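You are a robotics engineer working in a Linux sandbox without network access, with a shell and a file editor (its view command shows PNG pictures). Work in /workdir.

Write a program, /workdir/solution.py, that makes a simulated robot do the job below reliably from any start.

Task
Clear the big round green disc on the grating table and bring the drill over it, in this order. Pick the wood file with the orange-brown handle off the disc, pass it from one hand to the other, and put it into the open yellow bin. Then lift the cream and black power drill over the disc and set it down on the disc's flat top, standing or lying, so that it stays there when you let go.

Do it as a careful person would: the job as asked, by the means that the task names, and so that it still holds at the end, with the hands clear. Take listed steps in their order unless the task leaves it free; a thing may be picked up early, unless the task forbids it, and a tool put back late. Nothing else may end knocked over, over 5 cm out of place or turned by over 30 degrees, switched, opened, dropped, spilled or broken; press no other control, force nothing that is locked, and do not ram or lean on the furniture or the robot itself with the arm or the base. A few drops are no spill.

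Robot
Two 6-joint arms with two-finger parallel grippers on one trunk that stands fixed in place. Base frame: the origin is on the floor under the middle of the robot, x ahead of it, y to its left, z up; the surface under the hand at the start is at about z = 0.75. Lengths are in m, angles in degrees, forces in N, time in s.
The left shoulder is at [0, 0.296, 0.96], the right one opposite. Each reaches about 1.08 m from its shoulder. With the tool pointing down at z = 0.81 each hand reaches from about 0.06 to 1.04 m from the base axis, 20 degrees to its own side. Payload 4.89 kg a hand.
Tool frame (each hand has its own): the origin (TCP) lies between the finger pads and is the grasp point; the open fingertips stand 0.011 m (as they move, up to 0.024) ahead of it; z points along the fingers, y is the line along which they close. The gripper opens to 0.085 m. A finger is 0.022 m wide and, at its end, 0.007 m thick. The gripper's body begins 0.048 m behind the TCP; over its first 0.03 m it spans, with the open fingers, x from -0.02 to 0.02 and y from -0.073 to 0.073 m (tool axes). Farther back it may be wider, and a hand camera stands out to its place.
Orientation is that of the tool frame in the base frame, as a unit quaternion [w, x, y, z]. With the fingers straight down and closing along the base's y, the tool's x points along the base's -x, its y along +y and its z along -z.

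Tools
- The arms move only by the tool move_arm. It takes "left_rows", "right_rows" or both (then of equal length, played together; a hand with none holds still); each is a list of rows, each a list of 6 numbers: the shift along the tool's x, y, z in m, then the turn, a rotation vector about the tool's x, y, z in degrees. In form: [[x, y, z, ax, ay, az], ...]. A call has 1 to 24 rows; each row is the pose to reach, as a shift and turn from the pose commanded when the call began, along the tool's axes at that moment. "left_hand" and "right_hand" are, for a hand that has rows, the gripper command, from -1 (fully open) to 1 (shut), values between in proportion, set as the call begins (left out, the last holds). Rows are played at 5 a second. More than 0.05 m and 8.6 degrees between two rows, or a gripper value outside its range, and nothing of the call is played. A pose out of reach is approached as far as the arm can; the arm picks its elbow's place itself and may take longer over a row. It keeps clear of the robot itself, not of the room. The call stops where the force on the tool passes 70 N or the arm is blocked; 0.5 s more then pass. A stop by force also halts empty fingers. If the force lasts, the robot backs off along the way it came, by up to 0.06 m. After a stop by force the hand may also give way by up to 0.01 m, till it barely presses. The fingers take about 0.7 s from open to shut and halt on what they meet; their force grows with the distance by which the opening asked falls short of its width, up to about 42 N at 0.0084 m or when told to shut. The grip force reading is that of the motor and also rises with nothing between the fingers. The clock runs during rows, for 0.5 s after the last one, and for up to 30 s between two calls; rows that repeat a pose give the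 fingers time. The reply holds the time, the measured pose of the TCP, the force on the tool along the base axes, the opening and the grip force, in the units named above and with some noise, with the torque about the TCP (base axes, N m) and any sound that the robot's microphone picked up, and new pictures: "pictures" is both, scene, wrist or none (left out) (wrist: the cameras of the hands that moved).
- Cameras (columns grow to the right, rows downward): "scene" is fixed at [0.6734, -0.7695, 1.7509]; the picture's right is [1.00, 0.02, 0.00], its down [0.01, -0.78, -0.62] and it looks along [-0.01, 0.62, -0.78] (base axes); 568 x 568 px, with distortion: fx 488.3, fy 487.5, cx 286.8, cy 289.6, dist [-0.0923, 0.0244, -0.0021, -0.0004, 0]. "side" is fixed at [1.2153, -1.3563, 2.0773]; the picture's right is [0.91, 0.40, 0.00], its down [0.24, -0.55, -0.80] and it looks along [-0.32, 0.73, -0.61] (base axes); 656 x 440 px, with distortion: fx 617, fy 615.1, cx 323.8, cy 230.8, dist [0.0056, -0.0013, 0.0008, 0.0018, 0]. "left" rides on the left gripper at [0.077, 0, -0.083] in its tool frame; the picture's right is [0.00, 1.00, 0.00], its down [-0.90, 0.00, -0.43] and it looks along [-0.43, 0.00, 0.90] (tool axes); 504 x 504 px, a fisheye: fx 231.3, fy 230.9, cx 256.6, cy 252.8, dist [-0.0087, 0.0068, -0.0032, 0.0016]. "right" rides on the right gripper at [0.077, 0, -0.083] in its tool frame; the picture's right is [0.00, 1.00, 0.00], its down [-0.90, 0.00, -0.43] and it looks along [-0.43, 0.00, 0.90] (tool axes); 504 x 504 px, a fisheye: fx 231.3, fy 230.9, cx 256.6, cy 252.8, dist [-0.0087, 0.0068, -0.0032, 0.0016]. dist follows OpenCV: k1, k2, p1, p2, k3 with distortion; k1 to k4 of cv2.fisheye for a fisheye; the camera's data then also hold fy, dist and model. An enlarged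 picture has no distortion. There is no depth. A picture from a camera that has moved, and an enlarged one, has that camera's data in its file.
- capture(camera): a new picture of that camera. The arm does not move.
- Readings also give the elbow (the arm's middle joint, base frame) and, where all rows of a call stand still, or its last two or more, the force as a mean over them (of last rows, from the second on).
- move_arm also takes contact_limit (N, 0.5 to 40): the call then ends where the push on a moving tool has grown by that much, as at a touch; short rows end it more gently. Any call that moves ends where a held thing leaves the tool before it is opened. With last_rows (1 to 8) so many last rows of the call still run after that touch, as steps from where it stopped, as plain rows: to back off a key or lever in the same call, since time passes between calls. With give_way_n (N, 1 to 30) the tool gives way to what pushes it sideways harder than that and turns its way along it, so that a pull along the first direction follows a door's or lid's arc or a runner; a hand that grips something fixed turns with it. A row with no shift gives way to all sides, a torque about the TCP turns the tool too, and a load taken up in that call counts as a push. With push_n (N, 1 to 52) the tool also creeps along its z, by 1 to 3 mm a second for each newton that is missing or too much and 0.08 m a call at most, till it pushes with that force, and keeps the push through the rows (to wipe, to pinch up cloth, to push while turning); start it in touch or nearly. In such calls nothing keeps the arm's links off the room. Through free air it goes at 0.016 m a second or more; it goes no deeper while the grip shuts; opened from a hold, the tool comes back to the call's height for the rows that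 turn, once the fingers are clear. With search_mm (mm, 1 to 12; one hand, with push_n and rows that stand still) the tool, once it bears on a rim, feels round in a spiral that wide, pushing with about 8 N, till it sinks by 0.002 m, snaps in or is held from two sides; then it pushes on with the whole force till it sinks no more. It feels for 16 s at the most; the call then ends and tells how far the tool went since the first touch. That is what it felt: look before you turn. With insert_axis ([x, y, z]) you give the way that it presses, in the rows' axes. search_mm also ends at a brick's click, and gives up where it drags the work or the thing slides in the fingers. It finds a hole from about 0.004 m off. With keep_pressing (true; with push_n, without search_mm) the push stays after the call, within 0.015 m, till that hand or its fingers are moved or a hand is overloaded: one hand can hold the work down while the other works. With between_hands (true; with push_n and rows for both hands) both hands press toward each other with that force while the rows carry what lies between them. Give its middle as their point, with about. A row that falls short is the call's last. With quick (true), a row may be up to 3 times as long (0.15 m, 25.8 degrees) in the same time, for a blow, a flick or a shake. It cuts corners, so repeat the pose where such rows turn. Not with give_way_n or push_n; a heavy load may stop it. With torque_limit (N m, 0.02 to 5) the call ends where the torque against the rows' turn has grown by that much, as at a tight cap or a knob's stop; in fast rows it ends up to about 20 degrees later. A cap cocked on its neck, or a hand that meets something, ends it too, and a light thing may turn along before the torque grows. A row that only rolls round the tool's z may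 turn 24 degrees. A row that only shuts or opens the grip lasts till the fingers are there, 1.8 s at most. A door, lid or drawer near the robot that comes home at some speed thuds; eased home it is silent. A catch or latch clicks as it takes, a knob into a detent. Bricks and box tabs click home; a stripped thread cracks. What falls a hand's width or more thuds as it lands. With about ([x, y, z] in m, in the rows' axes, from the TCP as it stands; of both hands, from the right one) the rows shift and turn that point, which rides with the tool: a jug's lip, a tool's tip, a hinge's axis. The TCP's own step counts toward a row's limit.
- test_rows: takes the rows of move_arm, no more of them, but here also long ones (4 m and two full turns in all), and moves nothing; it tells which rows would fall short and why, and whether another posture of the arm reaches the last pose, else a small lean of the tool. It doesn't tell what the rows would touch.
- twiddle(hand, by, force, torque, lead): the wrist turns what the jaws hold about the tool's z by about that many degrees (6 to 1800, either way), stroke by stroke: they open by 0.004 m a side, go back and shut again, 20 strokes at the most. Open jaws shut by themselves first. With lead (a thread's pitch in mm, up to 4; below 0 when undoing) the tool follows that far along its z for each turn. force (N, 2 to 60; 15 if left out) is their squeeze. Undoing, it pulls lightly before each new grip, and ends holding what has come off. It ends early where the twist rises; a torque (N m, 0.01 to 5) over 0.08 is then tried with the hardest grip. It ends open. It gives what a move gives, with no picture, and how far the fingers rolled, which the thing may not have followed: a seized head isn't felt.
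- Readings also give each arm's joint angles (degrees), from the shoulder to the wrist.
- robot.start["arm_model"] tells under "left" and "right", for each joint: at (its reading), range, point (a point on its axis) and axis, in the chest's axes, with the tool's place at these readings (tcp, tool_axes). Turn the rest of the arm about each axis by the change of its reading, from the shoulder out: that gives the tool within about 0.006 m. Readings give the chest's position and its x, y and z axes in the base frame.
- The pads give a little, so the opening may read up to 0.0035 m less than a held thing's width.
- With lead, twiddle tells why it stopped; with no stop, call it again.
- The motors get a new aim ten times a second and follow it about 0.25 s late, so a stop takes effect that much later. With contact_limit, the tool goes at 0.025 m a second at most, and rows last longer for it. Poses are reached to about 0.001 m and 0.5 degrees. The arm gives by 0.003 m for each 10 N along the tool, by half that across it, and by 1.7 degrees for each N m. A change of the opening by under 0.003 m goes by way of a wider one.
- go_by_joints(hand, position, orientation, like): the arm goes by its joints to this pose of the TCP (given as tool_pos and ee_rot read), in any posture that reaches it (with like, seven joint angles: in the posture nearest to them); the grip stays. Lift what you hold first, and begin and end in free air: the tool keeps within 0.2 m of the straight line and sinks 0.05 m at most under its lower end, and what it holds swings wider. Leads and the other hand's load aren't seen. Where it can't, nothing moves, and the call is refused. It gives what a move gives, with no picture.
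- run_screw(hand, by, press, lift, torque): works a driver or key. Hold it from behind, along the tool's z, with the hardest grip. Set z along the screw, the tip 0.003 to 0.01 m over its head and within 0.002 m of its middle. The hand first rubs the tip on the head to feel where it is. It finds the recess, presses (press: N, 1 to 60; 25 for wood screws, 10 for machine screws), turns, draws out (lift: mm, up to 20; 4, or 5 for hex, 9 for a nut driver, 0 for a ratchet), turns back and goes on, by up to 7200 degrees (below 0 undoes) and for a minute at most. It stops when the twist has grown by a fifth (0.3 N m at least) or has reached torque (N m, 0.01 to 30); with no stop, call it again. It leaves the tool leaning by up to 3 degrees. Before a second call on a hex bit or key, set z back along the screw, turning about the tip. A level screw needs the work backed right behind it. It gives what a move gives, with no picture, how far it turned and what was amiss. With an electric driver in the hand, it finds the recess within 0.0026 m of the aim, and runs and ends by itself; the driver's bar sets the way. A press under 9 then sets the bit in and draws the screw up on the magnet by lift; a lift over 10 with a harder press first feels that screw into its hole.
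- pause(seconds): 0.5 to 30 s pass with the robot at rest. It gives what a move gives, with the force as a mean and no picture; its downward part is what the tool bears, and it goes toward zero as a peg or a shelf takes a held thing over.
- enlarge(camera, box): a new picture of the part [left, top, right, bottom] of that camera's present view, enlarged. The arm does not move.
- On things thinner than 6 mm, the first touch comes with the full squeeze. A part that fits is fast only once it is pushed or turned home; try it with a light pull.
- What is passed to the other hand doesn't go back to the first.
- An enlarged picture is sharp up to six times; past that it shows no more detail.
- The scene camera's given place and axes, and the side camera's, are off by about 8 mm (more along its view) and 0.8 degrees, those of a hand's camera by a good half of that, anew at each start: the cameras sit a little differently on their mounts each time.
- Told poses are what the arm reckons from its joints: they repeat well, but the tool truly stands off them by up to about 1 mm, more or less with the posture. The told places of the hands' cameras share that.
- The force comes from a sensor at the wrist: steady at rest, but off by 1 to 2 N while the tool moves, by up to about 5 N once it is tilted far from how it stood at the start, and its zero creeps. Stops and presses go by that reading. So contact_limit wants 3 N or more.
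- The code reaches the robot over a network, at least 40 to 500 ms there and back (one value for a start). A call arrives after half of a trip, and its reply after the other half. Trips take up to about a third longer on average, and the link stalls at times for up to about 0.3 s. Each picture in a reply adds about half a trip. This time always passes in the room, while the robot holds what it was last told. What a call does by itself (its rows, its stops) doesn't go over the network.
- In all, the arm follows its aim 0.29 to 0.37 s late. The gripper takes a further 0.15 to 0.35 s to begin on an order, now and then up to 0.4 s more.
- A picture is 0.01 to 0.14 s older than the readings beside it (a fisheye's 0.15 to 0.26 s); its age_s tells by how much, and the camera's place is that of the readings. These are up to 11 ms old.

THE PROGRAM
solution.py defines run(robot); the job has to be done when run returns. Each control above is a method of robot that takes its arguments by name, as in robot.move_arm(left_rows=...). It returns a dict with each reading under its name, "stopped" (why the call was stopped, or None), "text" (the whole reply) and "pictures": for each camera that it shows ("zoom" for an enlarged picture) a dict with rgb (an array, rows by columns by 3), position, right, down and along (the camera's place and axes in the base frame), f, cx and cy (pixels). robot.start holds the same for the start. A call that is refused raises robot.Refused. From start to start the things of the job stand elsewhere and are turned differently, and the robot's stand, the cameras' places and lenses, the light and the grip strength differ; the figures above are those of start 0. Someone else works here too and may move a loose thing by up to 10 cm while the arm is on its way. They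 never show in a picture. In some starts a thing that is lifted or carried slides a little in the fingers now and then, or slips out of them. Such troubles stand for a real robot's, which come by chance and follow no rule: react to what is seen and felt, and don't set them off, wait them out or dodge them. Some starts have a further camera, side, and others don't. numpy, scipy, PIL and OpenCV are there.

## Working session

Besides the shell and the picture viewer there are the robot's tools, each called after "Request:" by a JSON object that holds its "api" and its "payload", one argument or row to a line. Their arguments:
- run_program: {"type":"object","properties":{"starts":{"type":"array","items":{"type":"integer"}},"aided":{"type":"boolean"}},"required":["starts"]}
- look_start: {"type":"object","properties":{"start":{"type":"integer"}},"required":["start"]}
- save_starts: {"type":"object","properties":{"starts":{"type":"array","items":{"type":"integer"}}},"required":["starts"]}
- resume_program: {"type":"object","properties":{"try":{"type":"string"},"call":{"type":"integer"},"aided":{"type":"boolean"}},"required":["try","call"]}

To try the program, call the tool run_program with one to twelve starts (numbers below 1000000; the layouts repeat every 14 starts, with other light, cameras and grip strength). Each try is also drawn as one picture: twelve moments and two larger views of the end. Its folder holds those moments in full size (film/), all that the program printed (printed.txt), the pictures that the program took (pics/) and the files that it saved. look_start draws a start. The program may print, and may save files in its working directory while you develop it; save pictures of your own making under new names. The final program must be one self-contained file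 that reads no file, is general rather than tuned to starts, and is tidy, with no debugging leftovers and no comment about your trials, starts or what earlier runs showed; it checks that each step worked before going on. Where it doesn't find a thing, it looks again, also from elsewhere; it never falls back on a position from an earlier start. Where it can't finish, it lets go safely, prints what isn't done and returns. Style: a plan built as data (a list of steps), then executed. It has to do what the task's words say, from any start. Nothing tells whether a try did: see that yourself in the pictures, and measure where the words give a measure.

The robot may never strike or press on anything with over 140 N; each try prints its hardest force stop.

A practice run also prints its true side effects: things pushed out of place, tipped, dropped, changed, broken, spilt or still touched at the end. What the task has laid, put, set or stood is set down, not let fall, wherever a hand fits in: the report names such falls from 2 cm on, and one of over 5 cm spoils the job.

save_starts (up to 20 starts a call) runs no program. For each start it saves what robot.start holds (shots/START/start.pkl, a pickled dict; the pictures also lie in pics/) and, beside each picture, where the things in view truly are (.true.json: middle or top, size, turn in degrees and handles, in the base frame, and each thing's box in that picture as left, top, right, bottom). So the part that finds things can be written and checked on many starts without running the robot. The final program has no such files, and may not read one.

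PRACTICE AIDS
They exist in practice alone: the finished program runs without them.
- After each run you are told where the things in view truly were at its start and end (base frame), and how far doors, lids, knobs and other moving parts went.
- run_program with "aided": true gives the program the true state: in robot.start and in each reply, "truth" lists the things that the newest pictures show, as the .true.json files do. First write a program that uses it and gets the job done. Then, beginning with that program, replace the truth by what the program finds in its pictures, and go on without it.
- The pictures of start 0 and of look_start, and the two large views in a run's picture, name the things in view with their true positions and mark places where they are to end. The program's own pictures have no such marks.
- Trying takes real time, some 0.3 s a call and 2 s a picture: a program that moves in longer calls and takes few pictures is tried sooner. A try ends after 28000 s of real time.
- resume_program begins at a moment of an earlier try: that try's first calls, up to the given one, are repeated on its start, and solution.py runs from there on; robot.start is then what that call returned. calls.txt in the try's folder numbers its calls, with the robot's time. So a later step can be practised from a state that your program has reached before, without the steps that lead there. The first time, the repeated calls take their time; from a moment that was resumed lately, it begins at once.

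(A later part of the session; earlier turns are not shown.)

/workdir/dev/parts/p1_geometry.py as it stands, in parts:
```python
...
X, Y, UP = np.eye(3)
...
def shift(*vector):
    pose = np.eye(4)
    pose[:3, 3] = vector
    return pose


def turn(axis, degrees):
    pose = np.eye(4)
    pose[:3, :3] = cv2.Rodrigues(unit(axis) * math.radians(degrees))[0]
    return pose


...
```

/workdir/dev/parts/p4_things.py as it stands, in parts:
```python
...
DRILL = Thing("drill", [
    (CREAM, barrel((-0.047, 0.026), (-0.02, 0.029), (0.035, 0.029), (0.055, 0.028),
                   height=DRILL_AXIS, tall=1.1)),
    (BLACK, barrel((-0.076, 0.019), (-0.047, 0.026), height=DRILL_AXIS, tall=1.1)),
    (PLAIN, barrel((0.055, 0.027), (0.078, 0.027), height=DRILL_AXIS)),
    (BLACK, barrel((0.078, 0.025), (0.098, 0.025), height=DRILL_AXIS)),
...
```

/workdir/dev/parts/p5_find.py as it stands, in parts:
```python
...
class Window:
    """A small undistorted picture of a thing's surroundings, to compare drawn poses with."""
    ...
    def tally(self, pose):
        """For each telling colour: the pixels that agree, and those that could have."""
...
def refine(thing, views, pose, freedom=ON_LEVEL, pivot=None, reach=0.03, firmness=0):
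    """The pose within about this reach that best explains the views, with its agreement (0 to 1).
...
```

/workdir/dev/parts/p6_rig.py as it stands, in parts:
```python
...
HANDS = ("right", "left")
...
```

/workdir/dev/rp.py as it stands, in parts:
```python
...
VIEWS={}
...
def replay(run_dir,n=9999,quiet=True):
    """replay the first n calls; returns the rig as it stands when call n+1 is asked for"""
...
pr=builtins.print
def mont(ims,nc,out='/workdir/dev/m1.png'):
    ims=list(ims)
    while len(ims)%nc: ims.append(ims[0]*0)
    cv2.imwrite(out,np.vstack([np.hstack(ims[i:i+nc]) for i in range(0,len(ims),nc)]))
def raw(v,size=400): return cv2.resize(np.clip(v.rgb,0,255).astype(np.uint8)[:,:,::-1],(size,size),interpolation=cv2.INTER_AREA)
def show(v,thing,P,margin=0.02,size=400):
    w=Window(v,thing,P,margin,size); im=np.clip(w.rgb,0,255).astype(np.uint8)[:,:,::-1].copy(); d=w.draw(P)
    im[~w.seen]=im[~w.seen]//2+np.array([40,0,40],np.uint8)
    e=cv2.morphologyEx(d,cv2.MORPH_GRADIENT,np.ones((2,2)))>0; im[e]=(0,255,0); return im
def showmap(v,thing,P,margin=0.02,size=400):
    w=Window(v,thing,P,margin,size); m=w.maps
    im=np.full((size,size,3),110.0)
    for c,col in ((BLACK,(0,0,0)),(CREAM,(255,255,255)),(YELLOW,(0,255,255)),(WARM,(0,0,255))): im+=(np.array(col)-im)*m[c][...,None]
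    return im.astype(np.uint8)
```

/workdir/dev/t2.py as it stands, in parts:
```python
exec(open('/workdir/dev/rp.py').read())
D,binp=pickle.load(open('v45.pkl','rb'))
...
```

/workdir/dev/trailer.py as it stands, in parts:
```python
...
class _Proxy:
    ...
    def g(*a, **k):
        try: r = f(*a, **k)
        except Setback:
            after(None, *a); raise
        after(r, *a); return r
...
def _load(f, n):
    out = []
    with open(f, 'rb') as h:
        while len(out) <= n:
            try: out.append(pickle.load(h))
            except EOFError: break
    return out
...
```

Request:
{"api": "run_program", "payload": {
  "starts": [56,57,58,59,62,63,69,55],
  "aided": true
}}

```text
start 56: the program ran to its end; ended at 993 s after 380 calls; force stops 0; side effects: power drill was dropped, not set down; picture: runs/015_start56/film.png
truly, at the start (base frame, m): wood file middle [0.855, -0.33, 1.012], turned 89.0 degrees; parts bin middle [0.598, 0.239, 0.812], turned -24.0 degrees; power drill middle [0.888, 0.058, 0.888], turned 180.0 degrees; green disc top top [0.714, -0.406, 0.997], turned 0.0 degrees
truly, at the end (base frame, m): wood file middle [0.602, 0.241, 0.767], turned 94.0 degrees; parts bin middle [0.598, 0.239, 0.812], turned -24.0 degrees; power drill middle [0.639, 0.004, 0.894], turned -178.0 degrees; green disc top top [0.714, -0.406, 0.997], turned 0.0 degrees
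truly, parts that move: drill chuck turns from 0 (shut) to 360 (open) degrees: 0 at the start, 0 to 0.4 on the way, 0.4 at the end; drill torque collar turns from 0 (shut) to 240 (open) degrees: 240 at the start, 240 to 240 on the way, 240 at the end; drill speed switch slides from 0 (shut) to 12 (open) mm: 0 at the start, 0 to 0.2 on the way, 0.2 at the end; drill trigger slides from 0 (shut) to 9 (open) mm: -0 at the start, -0 to -0 on the way, -0 at the end; drill direction switch slides from -5 (shut) to 5 (open) mm: 5 at the start, 5 to 5 on the way, 5 at the end; battery release button turns from 0 (shut) to 12 (open) degrees: -0 at the start, -0 to -0 on the way, -0 at the end
[60] Setback in 'put the file into the bin': the bin is not where it was
[77] Setback in 'set the drill on the disc': the drill is not where it was
[96] Setback in 'set the drill on the disc': the drill slipped out of the right hand
[147] Setback in 'find the bin, the file and the drill': the drill is not to be seen
[200] Setback in 'find the bin, the file and the drill': the drill is not to be seen
[243] Setback in 'find the bin, the file and the drill': the drill is not to be seen
[283] Setback in 'find the bin, the file and the drill': the drill is not to be seen
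[329] Setback in 'find the bin, the file and the drill': the drill is not to be seen
[377] Setback in 'find the bin, the file and the drill': the drill is not to be seen
[379] Not done: find the bin, the file and the drill; make room over the bin; pick up the file; pass the file; put the file into the bin; set the drill on the disc; take the hands away

start 57: the program ran to its end; ended at 888 s after 378 calls; force stops 0; side effects: power drill was dropped, not set down; picture: runs/015_start57/film.png
truly, at the start (base frame, m): wood file middle [0.716, -0.386, 1.012], turned 123.0 degrees; parts bin middle [0.644, 0.217, 0.812], turned -179.0 degrees; power drill middle [0.938, 0.058, 0.888], turned 180.0 degrees; green disc top top [0.764, -0.406, 0.997], turned 0.0 degrees; drill chuck middle [0.813, 0.058, 0.948], turned to 0.0 degrees (shut 0.0, open 360.0)
truly, at the end (base frame, m): wood file middle [0.642, 0.216, 0.767], turned -62.0 degrees; parts bin middle [0.644, 0.218, 0.812], turned -179.0 degrees; power drill middle [0.63, -0.004, 0.894], turned 178.0 degrees; green disc top top [0.764, -0.406, 0.997], turned 0.0 degrees
truly, parts that move: drill chuck turns from 0 (shut) to 360 (open) degrees: 0 at the start, 0 to 0 on the way, -0 at the end; drill torque collar turns from 0 (shut) to 240 (open) degrees: 240 at the start, 240 to 240 on the way, 240 at the end; drill speed switch slides from 0 (shut) to 12 (open) mm: 0 at the start, 0 to 0.2 on the way, 0.2 at the end; drill trigger slides from 0 (shut) to 9 (open) mm: -0 at the start, -0 to -0 on the way, -0 at the end; drill direction switch slides from -5 (shut) to 5 (open) mm: 5 at the start, 5 to 5 on the way, 5 at the end; battery release button turns from 0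 (shut) to 12 (open) degrees: -0 at the start, -0 to -0 on the way, -0 at the end
[59] Setback in 'put the file into the bin': the bin is not where it was
[77] Setback in 'set the drill on the disc': the drill is not where it was
[93] Setback in 'set the drill on the disc': the drill slipped out of the right hand
[141] Setback in 'find the bin, the file and the drill': the drill is not to be seen
[181] Setback in 'find the bin, the file and the drill': the drill is not to be seen
[229] Setback in 'find the bin, the file and the drill': the drill is not to be seen
[276] Setback in 'find the bin, the file and the drill': the drill is not to be seen
[325] Setback in 'find the bin, the file and the drill': the drill is not to be seen
[375] Setback in 'find the bin, the file and the drill': the drill is not to be seen
[377] Not done: find the bin, the file and the drill; make room over the bin; pick up the file; pass the file; put the file into the bin; set the drill on the disc; take the hands away

start 58: the program ran to its end; ended at 839 s after 309 calls; force stops 0; side effects: power drill was dropped, not set down; picture: runs/015_start58/film.png
truly, at the start (base frame, m): wood file middle [0.575, -0.309, 1.012], turned 70.0 degrees; parts bin middle [0.578, 0.063, 0.812], turned 64.0 degrees; power drill middle [0.888, 0.058, 0.888], turned 180.0 degrees; green disc top top [0.714, -0.406, 0.997], turned 0.0 degrees
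truly, at the end (base frame, m): wood file middle [0.571, 0.068, 0.768], turned 121.0 degrees; parts bin middle [0.569, 0.063, 0.812], turned 64.0 degrees; power drill middle [0.717, 0.048, 0.895], turned -180.0 degrees; green disc top top [0.714, -0.406, 0.997], turned 0.0 degrees
truly, parts that move: drill chuck turns from 0 (shut) to 360 (open) degrees: 0 at the start, 0 to 0 on the way, -0 at the end; drill torque collar turns from 0 (shut) to 240 (open) degrees: 240 at the start, 240 to 240 on the way, 240 at the end; drill speed switch slides from 0 (shut) to 12 (open) mm: 0 at the start, 0 to 0.1 on the way, 0.1 at the end; drill trigger slides from 0 (shut) to 9 (open) mm: -0 at the start, -0 to -0 on the way, -0 at the end; drill direction switch slides from -5 (shut) to 5 (open) mm: 5 at the start, 5 to 5 on the way, 5 at the end; battery release button turns from 0 (shut) to 12 (open) degrees: -0 at the start, -0 to -0 on the way, -0 at the end
[51] Setback in 'find the bin, the file and the drill': the drill is not to be seen
[99] Setback in 'put the file into the bin': the bin is not where it was
[118] Setback in 'set the drill on the disc': the drill is not where it was
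[152] Setback in 'find the bin, the file and the drill': the drill is not to be seen
[182] Setback in 'find the bin, the file and the drill': the drill is not to be seen
[216] Setback in 'find the bin, the file and the drill': the drill is not to be seen
[252] Setback in 'find the bin, the file and the drill': the drill is not to be seen
[268] Setback in 'set the drill on the disc': the drill slipped out of the right hand
[306] Setback in 'find the bin, the file and the drill': the drill is not to be seen
[308] Not done: find the bin, the file and the drill; make room over the bin; pick up the file; pass the file; put the file into the bin; set the drill on the disc; take the hands away

start 59: the program ran to its end; ended at 352 s after 134 calls; force stops 0; side effects: none; picture: runs/015_start59/film.png
truly, at the start (base frame, m): wood file middle [0.625, -0.285, 1.012], turned 75.0 degrees; parts bin middle [0.845, 0.272, 0.812], turned 111.0 degrees; power drill middle [0.888, 0.058, 0.888], turned 180.0 degrees; green disc top top [0.714, -0.406, 0.997], turned 0.0 degrees; drill chuck middle [0.763, 0.058, 0.948], turned to 0.0 degrees (shut 0.0, open 360.0); drill torque collar middle [0.801, 0.058, 0.948], turned to 240.0 degrees (shut 0.0, open 240.0)
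truly, at the end (base frame, m): wood file middle [0.843, 0.272, 0.767], turned -132.0 degrees; parts bin middle [0.845, 0.272, 0.812], turned 111.0 degrees; power drill middle [0.733, -0.432, 1.136], turned 135.0 degrees; drill chuck middle [0.644, -0.344, 1.195], turned to 0.0 degrees (shut 0.0, open 360.0); drill torque collar middle [0.671, -0.371, 1.195], turned to 240.0 degrees (shut 0.0, open 240.0); drill speed switch middle [0.721, -0.421, 1.229], slid to 0.0 (shut 0.0, open 0.012); drill trigger middle [0.71, -0.41, 1.145], slid to -0.0 (shut 0.0, open 0.009); drill direction switch middle [0.722, -0.429, 1.163], slid to 0.005 (shut -0.005, open 0.005); battery release button middle [0.677, -0.377, 1.034], turned to -0.0 degrees (shut 0.0, open 12.0); drill battery middle [0.72, -0.42, 1.023], turned 135.0 degrees
truly, parts that move: drill chuck turns from 0 (shut) to 360 (open) degrees: 0 at the start, 0 to 0 on the way, 0 at the end; drill torque collar turns from 0 (shut) to 240 (open) degrees: 240 at the start, 240 to 240 on the way, 240 at the end; drill speed switch slides from 0 (shut) to 12 (open) mm: 0 at the start, 0 to 0 on the way, 0 at the end; drill trigger slides from 0 (shut) to 9 (open) mm: -0 at the start, -0 to -0 on the way, -0 at the end; drill direction switch slides from -5 (shut) to 5 (open) mm: 5 at the start, 5 to 5 on the way, 5 at the end; battery release button turns from 0 (shut) to 12 (open) degrees: -0 at the start, -0 to -0 on the way, -0 at the end
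[61] Setback in 'put the file into the bin': the bin is not where it was
[80] Setback in 'set the drill on the disc': the drill is not where it was
[102] Setback in 'set the drill on the disc': the drill slipped out of the right hand
[133] Done: the file is in the bin and the drill is on the disc.

start 62: the program ran to its end; ended at 288 s after 120 calls; force stops 0; side effects: none; picture: runs/015_start62/film.png
truly, at the start (base frame, m): wood file middle [0.814, -0.579, 1.012], turned -97.0 degrees; parts bin middle [0.744, 0.23, 0.812], turned 159.0 degrees; power drill middle [0.938, 0.008, 0.888], turned 180.0 degrees; green disc top top [0.764, -0.456, 0.997], turned 0.0 degrees; drill chuck middle [0.813, 0.008, 0.948], turned to 0.0 degrees (shut 0.0, open 360.0)
truly, at the end (base frame, m): wood file middle [0.738, 0.229, 0.767], turned -84.0 degrees; parts bin middle [0.743, 0.231, 0.812], turned 159.0 degrees; power drill middle [0.777, -0.47, 1.136], turned 140.0 degrees; green disc top top [0.764, -0.456, 0.997], turned 0.0 degrees; drill chuck middle [0.681, -0.39, 1.195], turned to -0.0 degrees (shut 0.0, open 360.0); drill torque collar middle [0.71, -0.414, 1.195], turned to 240.0 degrees (shut 0.0, open 240.0); drill speed switch middle [0.765, -0.46, 1.229], slid to 0.0 (shut 0.0, open 0.012); drill trigger middle [0.753, -0.45, 1.145], slid to -0.0 (shut 0.0, open 0.009); battery release button middle [0.717, -0.42, 1.034], turned to -0.0 degrees (shut 0.0, open 12.0); drill battery middle [0.763, -0.458, 1.023], turned 140.0 degrees
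truly, parts that move: drill chuck turns from 0 (shut) to 360 (open) degrees: 0 at the start, 0 to 0 on the way, -0 at the end; drill torque collar turns from 0 (shut) to 240 (open) degrees: 240 at the start, 240 to 240 on the way, 240 at the end; drill speed switch slides from 0 (shut) to 12 (open) mm: 0 at the start, 0 to 0 on the way, 0 at the end; drill trigger slides from 0 (shut) to 9 (open) mm: -0 at the start, -0 to -0 on the way, -0 at the end; battery release button turns from 0 (shut) to 12 (open) degrees: -0 at the start, -0 to -0 on the way, -0 at the end; drill direction switch slides from -5 (shut) to 5 (open) mm: 5 at the start, 5 to 5 on the way, 5 at the end
[57] Setback in 'put the file into the bin': the bin is not where it was
[76] Setback in 'set the drill on the disc': the drill is not where it was
[93] Setback in 'set the drill on the disc': the drill slipped out of the right hand
[119] Done: the file is in the bin and the drill is on the disc.

start 63: the program ran to its end; ended at 944 s after 395 calls; force stops 0; side effects: power drill was dropped, not set down; picture: runs/015_start63/film.png
truly, at the start (base frame, m): wood file middle [0.85, -0.334, 1.012], turned 83.0 degrees; parts bin middle [0.69, 0.39, 0.812], turned -120.0 degrees; power drill middle [0.938, 0.108, 0.888], turned 180.0 degrees; green disc top top [0.764, -0.356, 0.997], turned 0.0 degrees
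truly, at the end (base frame, m): parts bin middle [0.69, 0.39, 0.812], turned -120.0 degrees; power drill middle [0.705, 0.075, 0.894], turned 180.0 degrees; green disc top top [0.764, -0.356, 0.997], turned 0.0 degrees
truly, parts that move: drill chuck turns from 0 (shut) to 360 (open) degrees: 0 at the start, 0 to 0 on the way, 0 at the end; drill torque collar turns from 0 (shut) to 240 (open) degrees: 240 at the start, 240 to 240 on the way, 240 at the end; drill speed switch slides from 0 (shut) to 12 (open) mm: 0 at the start, 0 to 0 on the way, 0 at the end; drill trigger slides from 0 (shut) to 9 (open) mm: -0 at the start, -0 to -0 on the way, -0 at the end; drill direction switch slides from -5 (shut) to 5 (open) mm: 5 at the start, 5 to 5 on the way, 5 at the end; battery release button turns from 0 (shut) to 12 (open) degrees: -0 at the start, -0 to -0 on the way, -0 at the end
[60] Setback in 'put the file into the bin': the bin is not where it was
[82] Setback in 'set the drill on the disc': the drill is not where it was
[101] Setback in 'set the drill on the disc': the drill slipped out of the right hand
[156] Setback in 'find the bin, the file and the drill': the drill is not to be seen
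[191] Setback in 'find the bin, the file and the drill': the drill is not to be seen
[243] Setback in 'find the bin, the file and the drill': the drill is not to be seen
[287] Setback in 'find the bin, the file and the drill': the drill is not to be seen
[340] Setback in 'find the bin, the file and the drill': the drill is not to be seen
[393] Setback in 'find the bin, the file and the drill': the drill is not to be seen
[394] Not done: find the bin, the file and the drill; make room over the bin; pick up the file; pass the file; put the file into the bin; set the drill on the disc; take the hands away

start 69: the program ran to its end; ended at 328 s after 132 calls; force stops 0; side effects: none; picture: runs/015_start69/film.png
truly, at the start (base frame, m): wood file middle [0.758, -0.288, 1.012], turned 175.0 degrees; parts bin middle [0.795, 0.375, 0.812], turned 63.0 degrees; power drill middle [0.888, 0.158, 0.888], turned 180.0 degrees; green disc top top [0.714, -0.306, 0.997], turned 0.0 degrees
truly, at the end (base frame, m): wood file middle [0.793, 0.375, 0.766], turned 126.0 degrees; parts bin middle [0.798, 0.373, 0.812], turned 63.0 degrees; power drill middle [0.737, -0.316, 1.136], turned 144.0 degrees; green disc top top [0.714, -0.306, 0.997], turned 0.0 degrees; drill chuck middle [0.637, -0.243, 1.195], turned to -0.0 degrees (shut 0.0, open 360.0); drill torque collar middle [0.667, -0.265, 1.195], turned to 240.0 degrees (shut 0.0, open 240.0); drill speed switch middle [0.724, -0.307, 1.229], slid to 0.0 (shut 0.0, open 0.012); drill direction switch middle [0.726, -0.314, 1.163], slid to 0.005 (shut -0.005, open 0.005); drill trigger middle [0.712, -0.297, 1.145], slid to -0.0 (shut 0.0, open 0.009); battery release button middle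 [0.675, -0.27, 1.034], turned to -0.0 degrees (shut 0.0, open 12.0); drill battery middle [0.723, -0.305, 1.023], turned 144.0 degrees
truly, parts that move: drill chuck turns from 0 (shut) to 360 (open) degrees: 0 at the start, 0 to 0 on the way, -0 at the end; drill torque collar turns from 0 (shut) to 240 (open) degrees: 240 at the start, 240 to 240 on the way, 240 at the end; drill speed switch slides from 0 (shut) to 12 (open) mm: 0 at the start, 0 to 0 on the way, 0 at the end; drill trigger slides from 0 (shut) to 9 (open) mm: -0 at the start, -0 to -0 on the way, -0 at the end; drill direction switch slides from -5 (shut) to 5 (open) mm: 5 at the start, 5 to 5 on the way, 5 at the end; battery release button turns from 0 (shut) to 12 (open) degrees: -0 at the start, -0 to -0 on the way, -0 at the end
[62] Setback in 'put the file into the bin': the bin is not where it was
[85] Setback in 'set the drill on the disc': the drill is not where it was
[103] Setback in 'set the drill on the disc': the drill slipped out of the right hand
[131] Done: the file is in the bin and the drill is on the disc.

start 55: the program ran to its end; ended at 862 s after 356 calls; force stops 0; side effects: power drill was dropped, not set down; picture: runs/015_start55/film.png
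truly, at the start (base frame, m): wood file middle [0.758, -0.288, 1.012], turned 175.0 degrees; parts bin middle [0.795, 0.375, 0.812], turned 63.0 degrees; power drill middle [0.888, 0.158, 0.888], turned 180.0 degrees; green disc top top [0.714, -0.306, 0.997], turned 0.0 degrees
truly, at the end (base frame, m): wood file middle [0.796, 0.378, 0.769], turned 123.0 degrees; parts bin middle [0.795, 0.376, 0.812], turned 62.0 degrees; power drill middle [0.653, 0.113, 0.894], turned -180.0 degrees; green disc top top [0.714, -0.306, 0.997], turned 0.0 degrees
truly, parts that move: drill chuck turns from 0 (shut) to 360 (open) degrees: 0 at the start, 0 to 0 on the way, 0 at the end; drill torque collar turns from 0 (shut) to 240 (open) degrees: 240 at the start, 240 to 240 on the way, 240 at the end; drill speed switch slides from 0 (shut) to 12 (open) mm: 0 at the start, 0 to 0 on the way, 0 at the end; drill trigger slides from 0 (shut) to 9 (open) mm: -0 at the start, -0 to -0 on the way, -0 at the end; drill direction switch slides from -5 (shut) to 5 (open) mm: 5 at the start, 5 to 5 on the way, 5 at the end; battery release button turns from 0 (shut) to 12 (open) degrees: -0 at the start, -0 to -0 on the way, -0 at the end
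[39] Setback in 'pick up the file': the right hand missed the file
[73] Setback in 'put the file into the bin': the bin is not where it was
[92] Setback in 'set the drill on the disc': the drill is not where it was
[108] Setback in 'set the drill on the disc': the drill slipped out of the right hand
[150] Setback in 'find the bin, the file and the drill': the drill is not to be seen
[190] Setback in 'find the bin, the file and the drill': the drill is not to be seen
[226] Setback in 'find the bin, the file and the drill': the drill is not to be seen
[256] Setback in 'find the bin, the file and the drill': the drill is not to be seen
[307] Setback in 'find the bin, the file and the drill': the drill is not to be seen
[353] Setback in 'find the bin, the file and the drill': the drill is not to be seen
[355] Not done: find the bin, the file and the drill; make room over the bin; pick up the file; pass the file; put the file into the bin; set the drill on the disc; take the hands away
```

View /workdir/runs/015_start56/film.png

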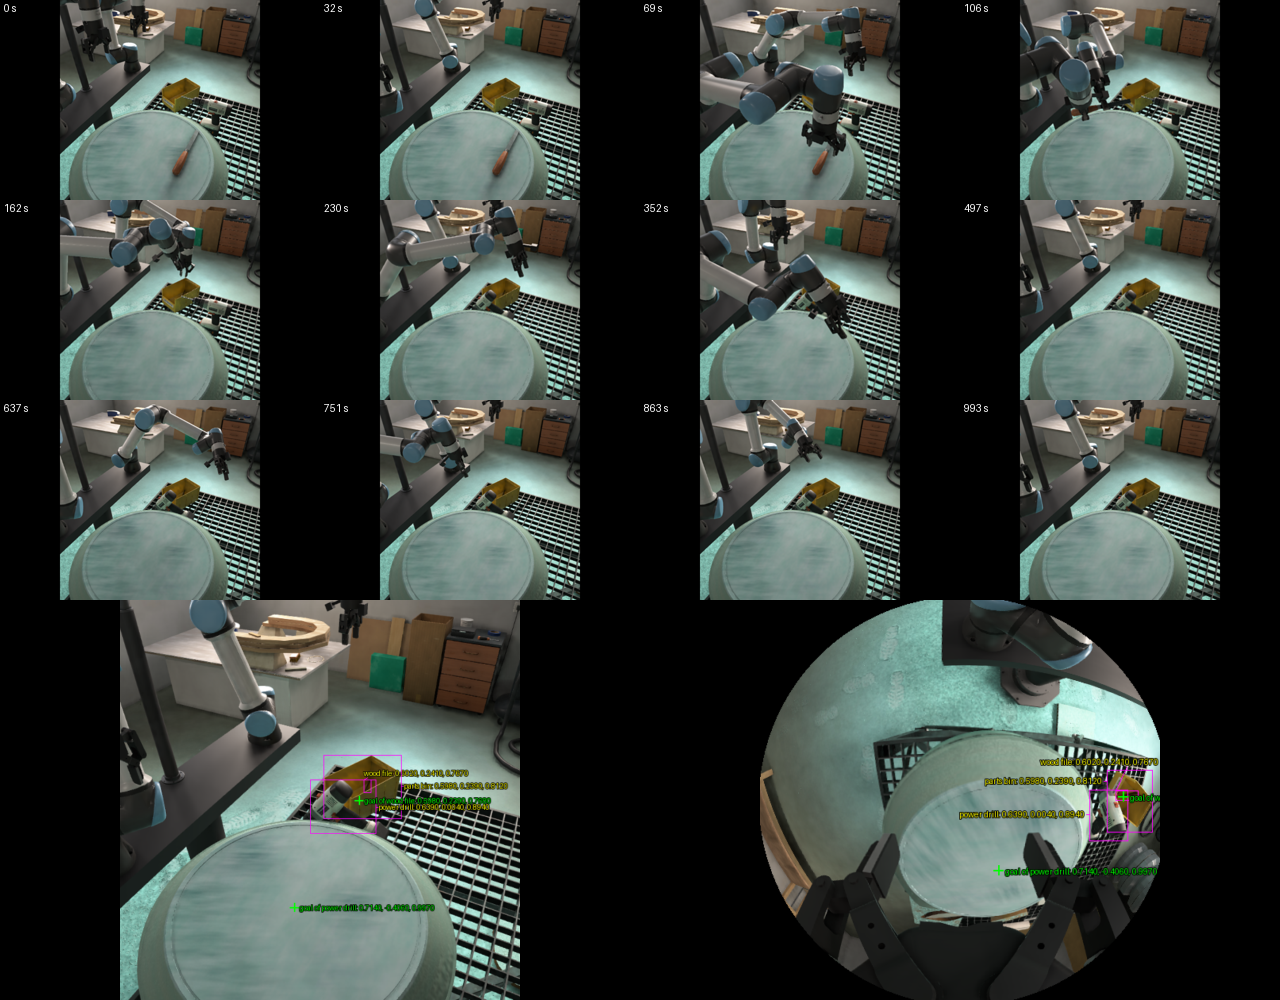

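```bash
cd /workdir/dev; grep -n -A28 DROP ../runs/015_start56/log.txt | cut -c1-220; echo; sed -n 1,40p ../runs/015_start58/log.txt | cut -c1-220; echo; grep -A12 -m1 "STEP pick" ../runs/015_start55/log.txt | cut -c1-200
```

```text
55:[94 223]   DROP drill [0.8283, 0.0249, 0.9716] [-0.2, 0.1, -177.8]
56-[95 223]   >> ['heard: thud'] [([0.4, -1.5, 0.1], 0.0852)]
57-[96 233] ## Setback in 'set the drill on the disc': the drill slipped out of the right hand
58-[96 233] STEP find the bin, the file and the drill
59-[99 241]  likely drill 1 [('0.62/0.65', [0.813, -0.204, 1.03], 17), ('0.52/0.28', [0.887, -0.267, 1.03], 100)]
60-[101 245]  two sides ['0.62', '0.39', '0.44', '0.00'] 1.00 [0.961, -0.383, 0.9462] [-50.3, -53.3, 19.9]
61-[105 245]  likely drill 4 [('0.57/0.79', [0.721, 0.058, 0.783], 175), ('0.51/0.80', [0.578, 0.13, 0.783], 160)]
62-[107 257]  likely drill 1 [('0.62/0.74', [0.775, -0.187, 1.03], 46), ('0.63/0.71', [0.774, -0.194, 1.03], 41), ('0.62/0.42', [0.881, -0.3, 1.03], 142)]
63-[109 262]  two sides ['0.62', '0.60', '0.52', '0.52', '0.53', '0.45', '0.50', '0.42', '0.27', '0.26'] 1.00 [0.8456, -0.2041, 0.9483] [-40.0, -44.2, 33.8]
64-[111 268]  likely drill 1 [('0.54/1.00', [0.907, -0.108, 0.87], -50), ('0.58/0.62', [0.769, -0.12, 1.03], 21)]
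65-[113 274]  two sides ['0.43', '0.41', '0.45'] 0.76 [1.117, -0.9535, 0.7895] [-92.9, 0.0, 97.1]
66-[115 279]  likely drill 1 [('0.62/1.00', [0.548, -0.047, 0.87], -121), ('0.51/0.85', [0.679, 0.116, 0.783], 85), ('0.53/0.60', [0.645, 0.192, 0.783], 126)]
67-[117 284]  likely drill 1 []
68-[119 289]  likely drill 1 [('0.58/0.52', [1.032, -0.41, 0.87], -30)]
69-[121 295]  two sides ['0.59', '0.47'] 1.00 [1.1266, -0.4003, 0.7628] [-5.6, -49.3, -23.5]
70-[123 298]  likely drill 1 [('0.52/0.44', [1.205, -0.227, 0.87], -124)]
71-[125 303]  two sides ['0.46'] 1.00 [1.2001, -0.1917, 0.75] [0.0, 0.0, -127.6]
72-[127 307]  likely drill 1 [('0.58/1.00', [0.639, -0.09, 0.87], 98), ('0.58/0.54', [1.098, -0.308, 0.87], -104), ('0.56/0.46', [1.038, -0.354, 1.03], 50)]
73-[129 312]  likely drill 1 [('0.51/0.32', [0.667, -0.719, 1.03], -154)]
74-[131 318]  two sides ['0.50', '0.40'] 1.00 [0.7007, -0.8079, 0.9128] [59.9, 9.6, -170.2]
75-[133 322]  likely drill 1 []
76-[135 326]  likely drill 1 []
77-[137 331]  likely drill 1 [('0.72/0.56', [0.568, -0.1, 0.87], 57), ('0.70/0.55', [0.45, -0.151, 0.783], -51), ('0.70/0.54', [0.447, -0.15, 0.783], -53)]
78-[139 337]  likely drill 1 []
79-[141 343]  likely drill 1 [('0.58/1.00', [0.984, -0.109, 0.87], -19), ('0.54/1.00', [0.576, 0.003, 0.87], 4)]
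80-[143 348]  likely drill 1 [('0.56/0.97', [0.996, -0.322, 0.87], 55), ('0.52/1.00', [1.077, -0.322, 0.87], 123), ('0.52/1.00', [1.223, -0.09, 0.87], -2)]
81-[145 352]  two sides ['0.59', '0.51', '0.45', '0.50', '0.43', '0.40', '0.00'] 1.00 [1.0362, -0.2604, 0.7819] [-31.8, -24.1, 52.0]
82-[147 359]  likely drill 1 []
83-[147 359]  NOT found drill [0.828, 0.024, 1.11] truth [0.639, 0.004, 0.894] -178.0 126 [0.778, 1.009]

[0 0] STEP find the disc
[4 4]   ok cpu 0.8 disc [ 0.708 -0.396  0.997]
[4 4] STEP check the hands' cameras
[6 7]  offset [-7.8 -3.7 10.4]
[8 10]  offset [-8.1 -3.2 10.1]
[11 18]  offset [-1.6 -0.4  1.3]
[13 22]  offset [-2.5 -0.1  0.6]
[15 31]   ok cpu 1.8
[15 31] STEP find the bin, the file and the drill
[19 31]  likely bin 4 [('0.94/1.00', [0.581, 0.058, 0.8], 64), ('0.88/1.00', [0.58, 0.059, 0.8], -116), ('0.83/1.00', [0.588, 0.101, 0.8], 121)]
[21 38]  likely bin 1 [('0.94/1.00', [0.579, 0.06, 0.8], 64), ('0.88/1.00', [0.578, 0.061, 0.8], -116), ('0.69/1.00', [0.564, 0.038, 0.8], 7)]
[25 38]  likely drill 4 [('0.68/1.00', [0.873, 0.082, 0.87], 176), ('0.68/1.00', [0.873, 0.082, 0.87], 176), ('0.68/1.00', [0.874, 0.082, 0.87], 175)]
[27 53]  likely drill 1 []
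[29 59]  likely drill 1 [('0.73/1.00', [0.542, -0.398, 1.117], 149), ('0.72/1.00', [0.862, 0.052, 0.87], -174), ('0.72/1.00', [0.863, 0.052, 0.87], -174)]
[31 64]  likely drill 1 [('0.70/1.00', [0.541, -0.318, 1.117], 146), ('0.77/1.00', [0.864, 0.051, 0.87], -176), ('0.77/1.00', [0.864, 0.051, 0.87], -176)]
[33 70]  likely drill 1 []
[35 75]  likely drill 1 [('0.60/0.39', [0.317, 0.332, 0.783], -136), ('0.60/0.28', [0.331, 0.342, 0.783], 36)]
[37 81]  likely drill 1 []
[39 88]  likely drill 1 [('0.66/0.56', [0.772, -0.239, 1.03], 13)]
[41 93]  likely drill 1 [('0.76/1.00', [0.866, 0.054, 0.87], -175), ('0.76/1.00', [0.866, 0.054, 0.87], -175), ('0.63/1.00', [0.87, 0.046, 0.87], -106)]
[43 99]  two sides ['0.64', '0.64', '0.66', '0.66', '0.59', '0.52', '0.42', '0.42'] 1.00 [0.8887, 0.0598, 0.75] [0.0, 0.0, -172.9]
[45 106]  likely drill 1 [('0.62/0.82', [1.068, 0.297, 0.783], 179), ('0.56/0.98', [0.995, 0.321, 0.783], -61), ('0.56/0.98', [0.995, 0.322, 0.783], -61)]
[47 112]  likely drill 1 []
[49 117]  likely drill 1 [('0.59/0.50', [0.89, -0.208, 0.783], 102), ('0.61/0.59', [1.038, -0.556, 0.783], -28), ('0.56/0.43', [0.926, -0.298, 0.783], 160)]
[51 123]  two sides ['0.48', '0.21', '0.00', '0.00', '0.00', '0.00', '0.00', '0.00'] 0.82 [1.1382, -0.7931, 0.8512] [-81.1, 43.2, 22.3]
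[51 123] ## Setback in 'find the bin, the file and the drill': the drill is not to be seen
[51 123] STEP find the bin, the file and the drill
[55 123]  likely drill 4 [('0.68/1.00', [0.873, 0.082, 0.87], 176), ('0.67/1.00', [0.873, 0.082, 0.87], 176), ('0.67/1.00', [0.874, 0.082, 0.87], 175)]
[57 137]  likely drill 1 [('0.63/0.56', [0.795, -0.194, 1.03], -139)]
[59 144]  two sides ['0.49', '0.54'] 1.00 [0.8966, -0.2619, 1.0365] [92.9, 0.0, -135.8]
[61 148]  likely drill 1 [('0.74/1.00', [0.862, 0.05, 0.87], -174), ('0.74/1.00', [0.862, 0.051, 0.87], -174), ('0.73/1.00', [0.544, -0.39, 1.117], 155)]
[63 153]  likely drill 1 [('0.75/1.00', [0.506, -0.44, 1.117], 168), ('0.71/1.00', [0.858, 0.046, 0.87], -171), ('0.70/1.00', [0.859, 0.046, 0.87], -172)]
[63 153]  found drill [0.527, -0.445, 1.135] truth [0.888, 0.058, 0.888] 180.0 180 [0.797, 0.98]
[67 153]  likely file 4 [('0.86/0.85', [0.58, -0.299, 1.01], 70), ('0.80/0.84', [0.576, -0.289, 1.01], 68), ('0.64/1.00', [0.561, -0.528, 0.763], 65)]
[71 171]  likely file 1 [('0.95/0.85', [0.577, -0.303, 1.01], 70), ('0.73/0.73', [0.523, -0.447, 1.01], -111), ('0.55/1.00', [0.909, 0.159, 0.763], 177)]
[71 171]  found file [0.575, -0.31, 1.01] truth [0.575, -0.309, 1.012] 70.0 4 [0.995, 1.029]
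[71 171]   ok cpu 20.3
[71 171] STEP pick up the file
[74 180]  recheck file agr 0.97 shown 0.81 moved 1.6 [0.532, -0.4231, 1.011] [0.0, 0.4, 69.3]
[77 187]  recheck file agr 0.98 shown 0.70 moved 1.3 [0.5325, -0.4243, 1.011] [0.0, 0.4, 69.4]

[33 57] STEP pick up the file
[35 60]  recheck file agr 0.96 shown 1.00 moved 1.8 [0.8803, -0.2973, 1.011] [0.0, 0.4, 175.7]
[38 67]  recheck file agr 0.00 shown 0.99 moved 34.9 [0.9083, -0.3096, 1.011] [0.0, 0.4, 169.6]
[39 70] ## Setback in 'pick up the file': the right hand missed the file
[39 70] STEP find the bin, the file and the drill
[42 74]  likely file 1 [('0.79/1.00', [0.719, -0.32, 1.01], 169), ('0.74/1.00', [0.85, -0.355, 1.078], -15), ('0.72/1.00', [0.873, -0.351, 1.01], -12)]
[44 78]  two sides ['0.81', '0.80', '0.80', '0.78', '0.72', '0.72', '0.72', '0.73', '0.72', '0.72'] 1.00 [0.8476, -0.344, 1.011] [0.0, 0.4, 169.4]
[44 78]  found file [0.727, -0.322, 1.01] truth [0.728, -0.32, 1.011] 168.0 76 [0.991, 1.031]
[44 78]   ok cpu 3.2
[44 78] STEP pick up the file
[46 83]  recheck file agr 0.82 shown 1.00 moved 0.9 [0.8476, -0.3449, 1.011] [0.0, 0.4, 169.4]
[49 89]  recheck file agr 0.81 shown 0.95 moved 1.3 [0.848, -0.3449, 1.011] [0.0, 0.4, 169.2]
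[52 94]  recheck file agr 0.79 shown 0.91 moved 0.9 [0.848, -0.3457, 1.011] [0.0, 0.4, 168.8]
```

```bash
cd /workdir/dev; cat > t4.py <<'E'
exec(open('/workdir/dev/rp.py').read())
rig=replay('015_start58',64)
pose=shift(0.888,0.058,0.75)@turn(UP,180)
ks=[27,29,31,41,43]
mont([raw(VIEWS[k],360) for k in ks]+[show(VIEWS[k],DRILL,pose,size=360) for k in ks]+[showmap(VIEWS[k],DRILL,pose,size=360) for k in ks],5)
for k in ks:
    m=refine(DRILL,[VIEWS[k]],pose); w=Window(VIEWS[k],DRILL,m.pose,0.02,380); t=w.tally(m.pose); pr(k,m.agreement,m.shown,t[:,0]/t[:,1],t[:,1],VIEWS[k].position)
E
python3 t4.py
```

```text
27 0.5985959966827653 0.9996087133840618 [0.967 0.478 0.39 ] [ 326.684 3365.82  3033.855] [0.751 0.083 1.208]
29 0.7190634395345592 0.9997501919866575 [0.681 0.802 0.641] [ 120.279  958.729 1139.46 ] [ 0.551 -0.403  1.393]
31 0.7717208997923384 0.9997296204939706 [0.757 0.807 0.765] [ 102.248  995.114 1059.349] [ 0.54  -0.286  1.446]
41 0.7634461591425579 0.9996607490448663 [0.733 0.787 0.771] [ 177.471 1718.563 1757.152] [ 0.692 -0.265  1.332]
43 0.5714564968232393 0.9995983828326673 [0.957 0.388 0.458] [ 310.528 3049.262 2944.228] [0.744 0.051 1.208]
```

View /workdir/dev/m1.png

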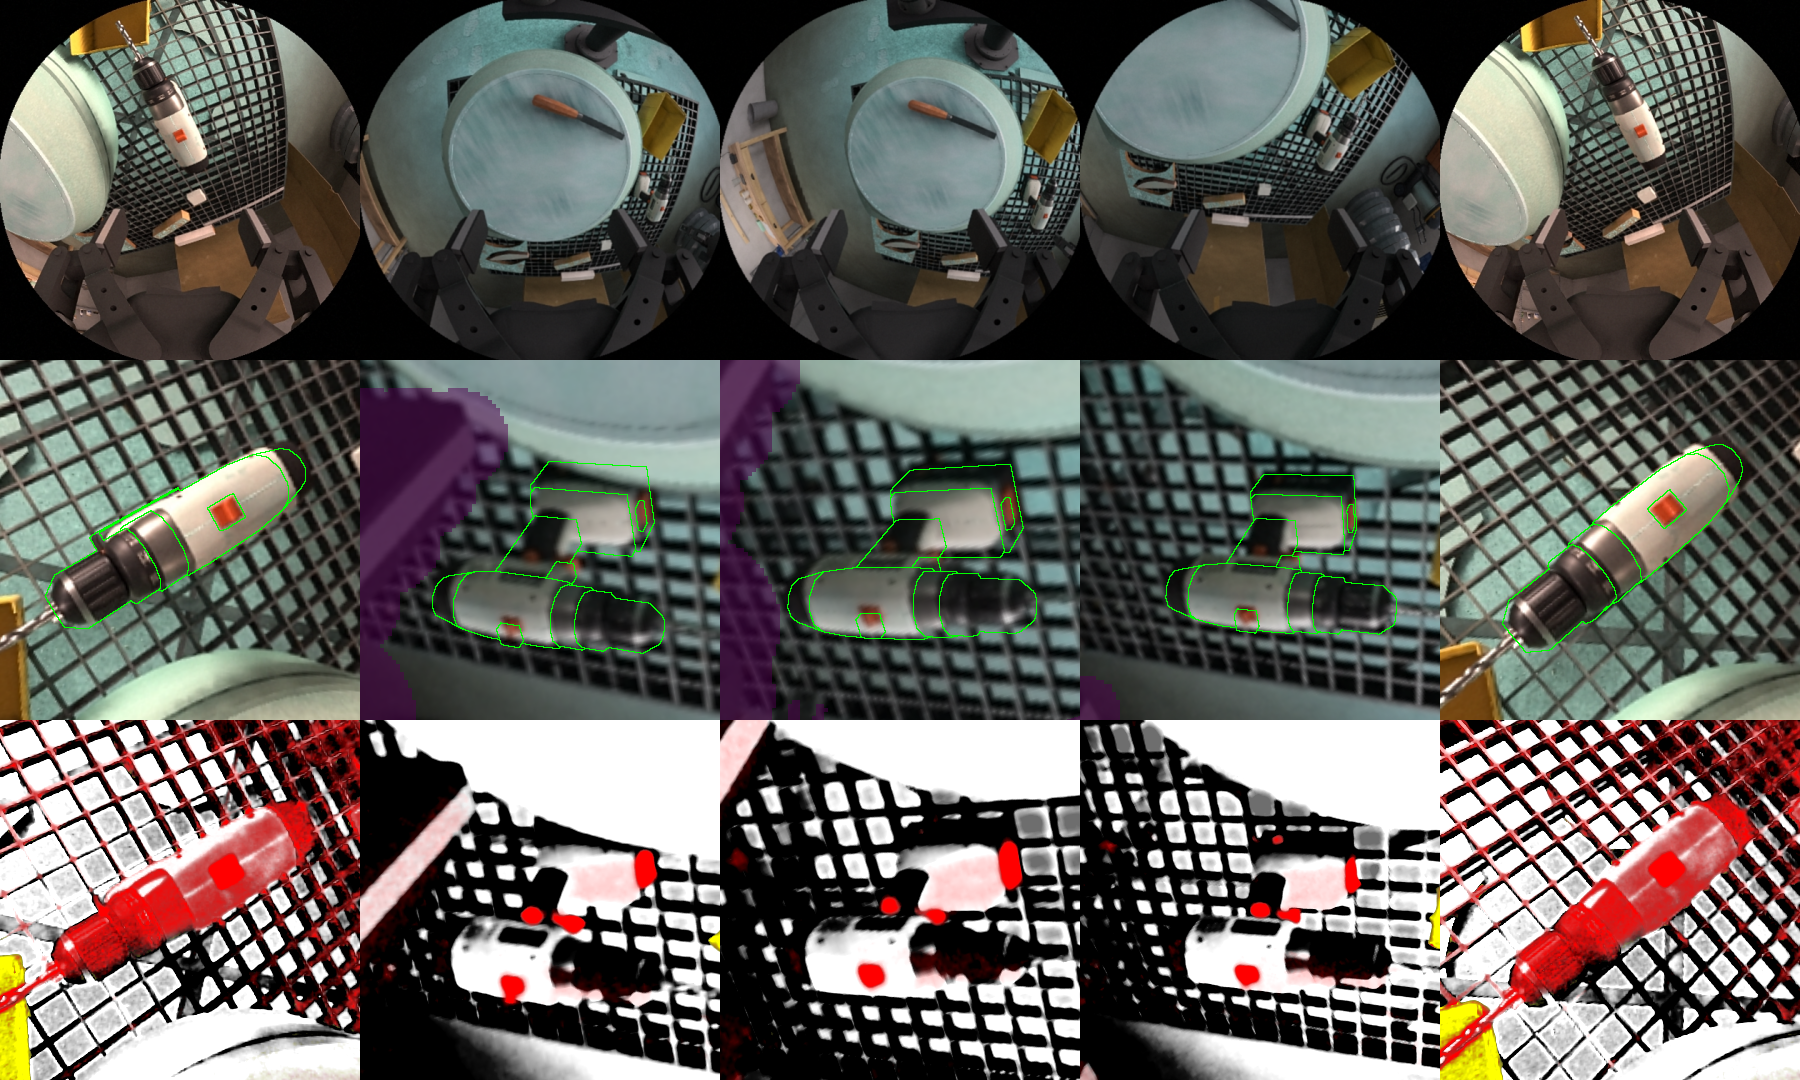

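```bash
cd /workdir/dev; cat > t5.py <<'E'
exec(open('/workdir/dev/rp.py').read())
def pics(run):
    for i,(n,kw,r) in enumerate(_load('/workdir/runs/%s/rec.pkl'%run,9999)):
        for c,p in (r.get('pictures') or {}).items(): yield i,c,p,r
if __name__=='__main__':
  for run in ('015_start58','015_start56','012_start37'):
    for cam in HANDS:
        o=[]
        for i,c,p,r in pics(run):
            if c==cam and i<100:
                a=np.asarray(p['rgb'],float); m=a[440:490,200:310].reshape(-1,3).mean(0); ok=a.sum(2)>15; g=a[ok].mean(0)
                o.append('%d:(%.0f %.2f %.2f|%.0f %.2f %.2f)'%(i,m[1],m[0]/m[1],m[2]/m[1],g[1],g[0]/g[1],g[2]/g[1]))
        pr(run,cam,' '.join(o[:12]))
E
python3 t5.py
```

```text
015_start58 right 0:(25 1.01 1.02|98 0.87 0.96) 4:(30 1.02 1.03|91 0.88 0.96) 6:(26 1.06 1.03|94 0.87 0.98) 8:(23 1.06 1.03|88 0.87 0.99) 18:(21 1.01 1.02|81 0.85 0.97) 24:(23 1.01 1.03|83 0.85 0.97) 29:(32 1.03 1.03|88 0.89 0.97) 31:(36 1.04 1.03|86 0.92 0.95) 41:(24 0.99 1.02|76 0.93 0.95) 45:(29 1.02 1.03|87 0.84 0.97) 54:(28 1.02 1.03|85 0.84 0.97) 61:(37 1.03 1.03|98 0.89 0.97)
015_start58 left 0:(40 1.24 0.93|104 1.01 0.90) 11:(44 1.20 0.91|142 1.04 0.90) 13:(44 1.22 0.92|109 1.07 0.88) 19:(36 1.24 0.93|97 0.98 0.90) 21:(43 1.23 0.93|102 1.05 0.86) 25:(36 1.24 0.92|88 1.05 0.85) 27:(41 1.22 0.92|95 1.06 0.86) 33:(32 1.24 0.92|98 1.00 0.89) 35:(30 1.23 0.91|100 1.00 0.87) 37:(49 1.23 0.94|104 1.00 0.88) 39:(35 1.25 0.93|95 1.01 0.89) 43:(41 1.23 0.92|95 1.06 0.86)
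015_start56 right 0:(36 1.00 0.97|115 0.87 0.93) 4:(26 0.95 0.96|105 0.87 0.92) 6:(26 1.02 0.96|117 0.85 0.94) 8:(28 1.03 0.96|113 0.86 0.94) 18:(28 0.92 0.95|122 0.85 0.93) 24:(22 0.92 0.95|104 0.84 0.93) 30:(26 0.93 0.95|114 0.84 0.93) 33:(29 0.92 0.94|103 0.92 0.91) 35:(49 1.03 0.95|120 0.89 0.94) 38:(54 1.03 0.95|127 0.89 0.95) 41:(50 1.03 0.95|110 0.90 0.94) 46:(34 1.03 0.94|106 0.91 0.94)
015_start56 left 0:(35 1.07 0.93|103 0.90 0.89) 11:(44 1.04 0.91|137 0.93 0.90) 13:(53 1.06 0.91|124 0.94 0.90) 19:(39 1.05 0.93|128 0.89 0.89) 21:(30 0.99 0.91|102 0.93 0.85) 25:(31 0.99 0.91|105 0.93 0.85) 27:(34 1.03 0.90|95 0.93 0.87) 31:(35 1.03 0.90|96 0.93 0.87) 47:(21 1.02 0.88|89 0.98 0.89) 54:(17 1.09 0.86|90 1.03 0.88) 60:(20 0.98 0.83|91 0.99 0.83) 65:(19 1.00 0.82|89 0.97 0.85)
012_start37 right 0:(32 1.01 1.04|85 0.80 0.98) 4:(34 1.01 1.04|100 0.85 0.99) 6:(23 1.01 1.04|106 0.84 1.00) 8:(34 1.03 1.04|101 0.85 1.00) 24:(25 0.94 1.03|84 0.89 0.98) 26:(22 0.94 1.03|108 0.86 1.01) 29:(26 0.95 1.03|114 0.86 1.01) 32:(27 0.95 1.03|110 0.86 1.01) 37:(20 0.98 1.03|91 0.87 0.99) 46:(17 0.91 1.03|93 0.87 1.00) 64:(13 1.03 0.96|95 0.84 0.97) 66:(11 1.04 0.95|82 0.85 0.97)
012_start37 left 0:(34 0.95 1.11|99 0.80 1.03) 11:(43 0.93 1.08|141 0.83 1.04) 13:(47 0.94 1.08|125 0.84 1.03) 18:(26 0.85 1.10|104 0.81 1.00) 21:(45 0.94 1.08|112 0.84 1.01) 38:(20 0.87 1.11|98 0.87 1.04) 45:(28 0.93 1.10|113 0.91 1.04) 50:(22 0.92 1.09|91 0.85 0.99) 52:(23 0.91 1.08|88 0.88 0.95) 54:(19 1.17 0.58|66 1.23 0.37) 59:(24 0.87 1.06|92 0.85 0.94) 60:(22 0.87 1.06|87 0.84 0.94)
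```

Request:
{"api": "save_starts", "payload": {
  "starts": [100,101,102,103,104,105,106,107,108,109,110,111,112,113,114,115,116,117,118,119]
}}

```text
shots/100: start.pkl, pics/000_scene.true.json, pics/000_right.true.json, pics/000_left.true.json, pics/000_side.true.json
shots/101: start.pkl, pics/000_scene.true.json, pics/000_right.true.json, pics/000_left.true.json, pics/000_side.true.json
shots/102: start.pkl, pics/000_scene.true.json, pics/000_right.true.json, pics/000_left.true.json, pics/000_side.true.json
shots/103: start.pkl, pics/000_scene.true.json, pics/000_right.true.json, pics/000_left.true.json, pics/000_side.true.json
shots/104: start.pkl, pics/000_scene.true.json, pics/000_right.true.json, pics/000_left.true.json, pics/000_side.true.json
shots/105: start.pkl, pics/000_scene.true.json, pics/000_right.true.json, pics/000_left.true.json, pics/000_side.true.json
shots/106: start.pkl, pics/000_scene.true.json, pics/000_right.true.json, pics/000_left.true.json, pics/000_side.true.json
shots/107: start.pkl, pics/000_scene.true.json, pics/000_right.true.json, pics/000_left.true.json, pics/000_side.true.json
shots/108: start.pkl, pics/000_scene.true.json, pics/000_right.true.json, pics/000_left.true.json, pics/000_side.true.json
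shots/109: start.pkl, pics/000_scene.true.json, pics/000_right.true.json, pics/000_left.true.json, pics/000_side.true.json
shots/110: start.pkl, pics/000_scene.true.json, pics/000_right.true.json, pics/000_left.true.json, pics/000_side.true.json
shots/111: start.pkl, pics/000_scene.true.json, pics/000_right.true.json, pics/000_left.true.json, pics/000_side.true.json
shots/112: start.pkl, pics/000_scene.true.json, pics/000_right.true.json, pics/000_left.true.json, pics/000_side.true.json
shots/113: start.pkl, pics/000_scene.true.json, pics/000_right.true.json, pics/000_left.true.json, pics/000_side.true.json
shots/114: start.pkl, pics/000_scene.true.json, pics/000_right.true.json, pics/000_left.true.json, pics/000_side.true.json
shots/115: start.pkl, pics/000_scene.true.json, pics/000_right.true.json, pics/000_left.true.json, pics/000_side.true.json
shots/116: start.pkl, pics/000_scene.true.json, pics/000_right.true.json, pics/000_left.true.json, pics/000_side.true.json
shots/117: start.pkl, pics/000_scene.true.json, pics/000_right.true.json, pics/000_left.true.json, pics/000_side.true.json
shots/118: start.pkl, pics/000_scene.true.json, pics/000_right.true.json, pics/000_left.true.json, pics/000_side.true.json
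shots/119: start.pkl, pics/000_scene.true.json, pics/000_right.true.json, pics/000_left.true.json, pics/000_side.true.json
```

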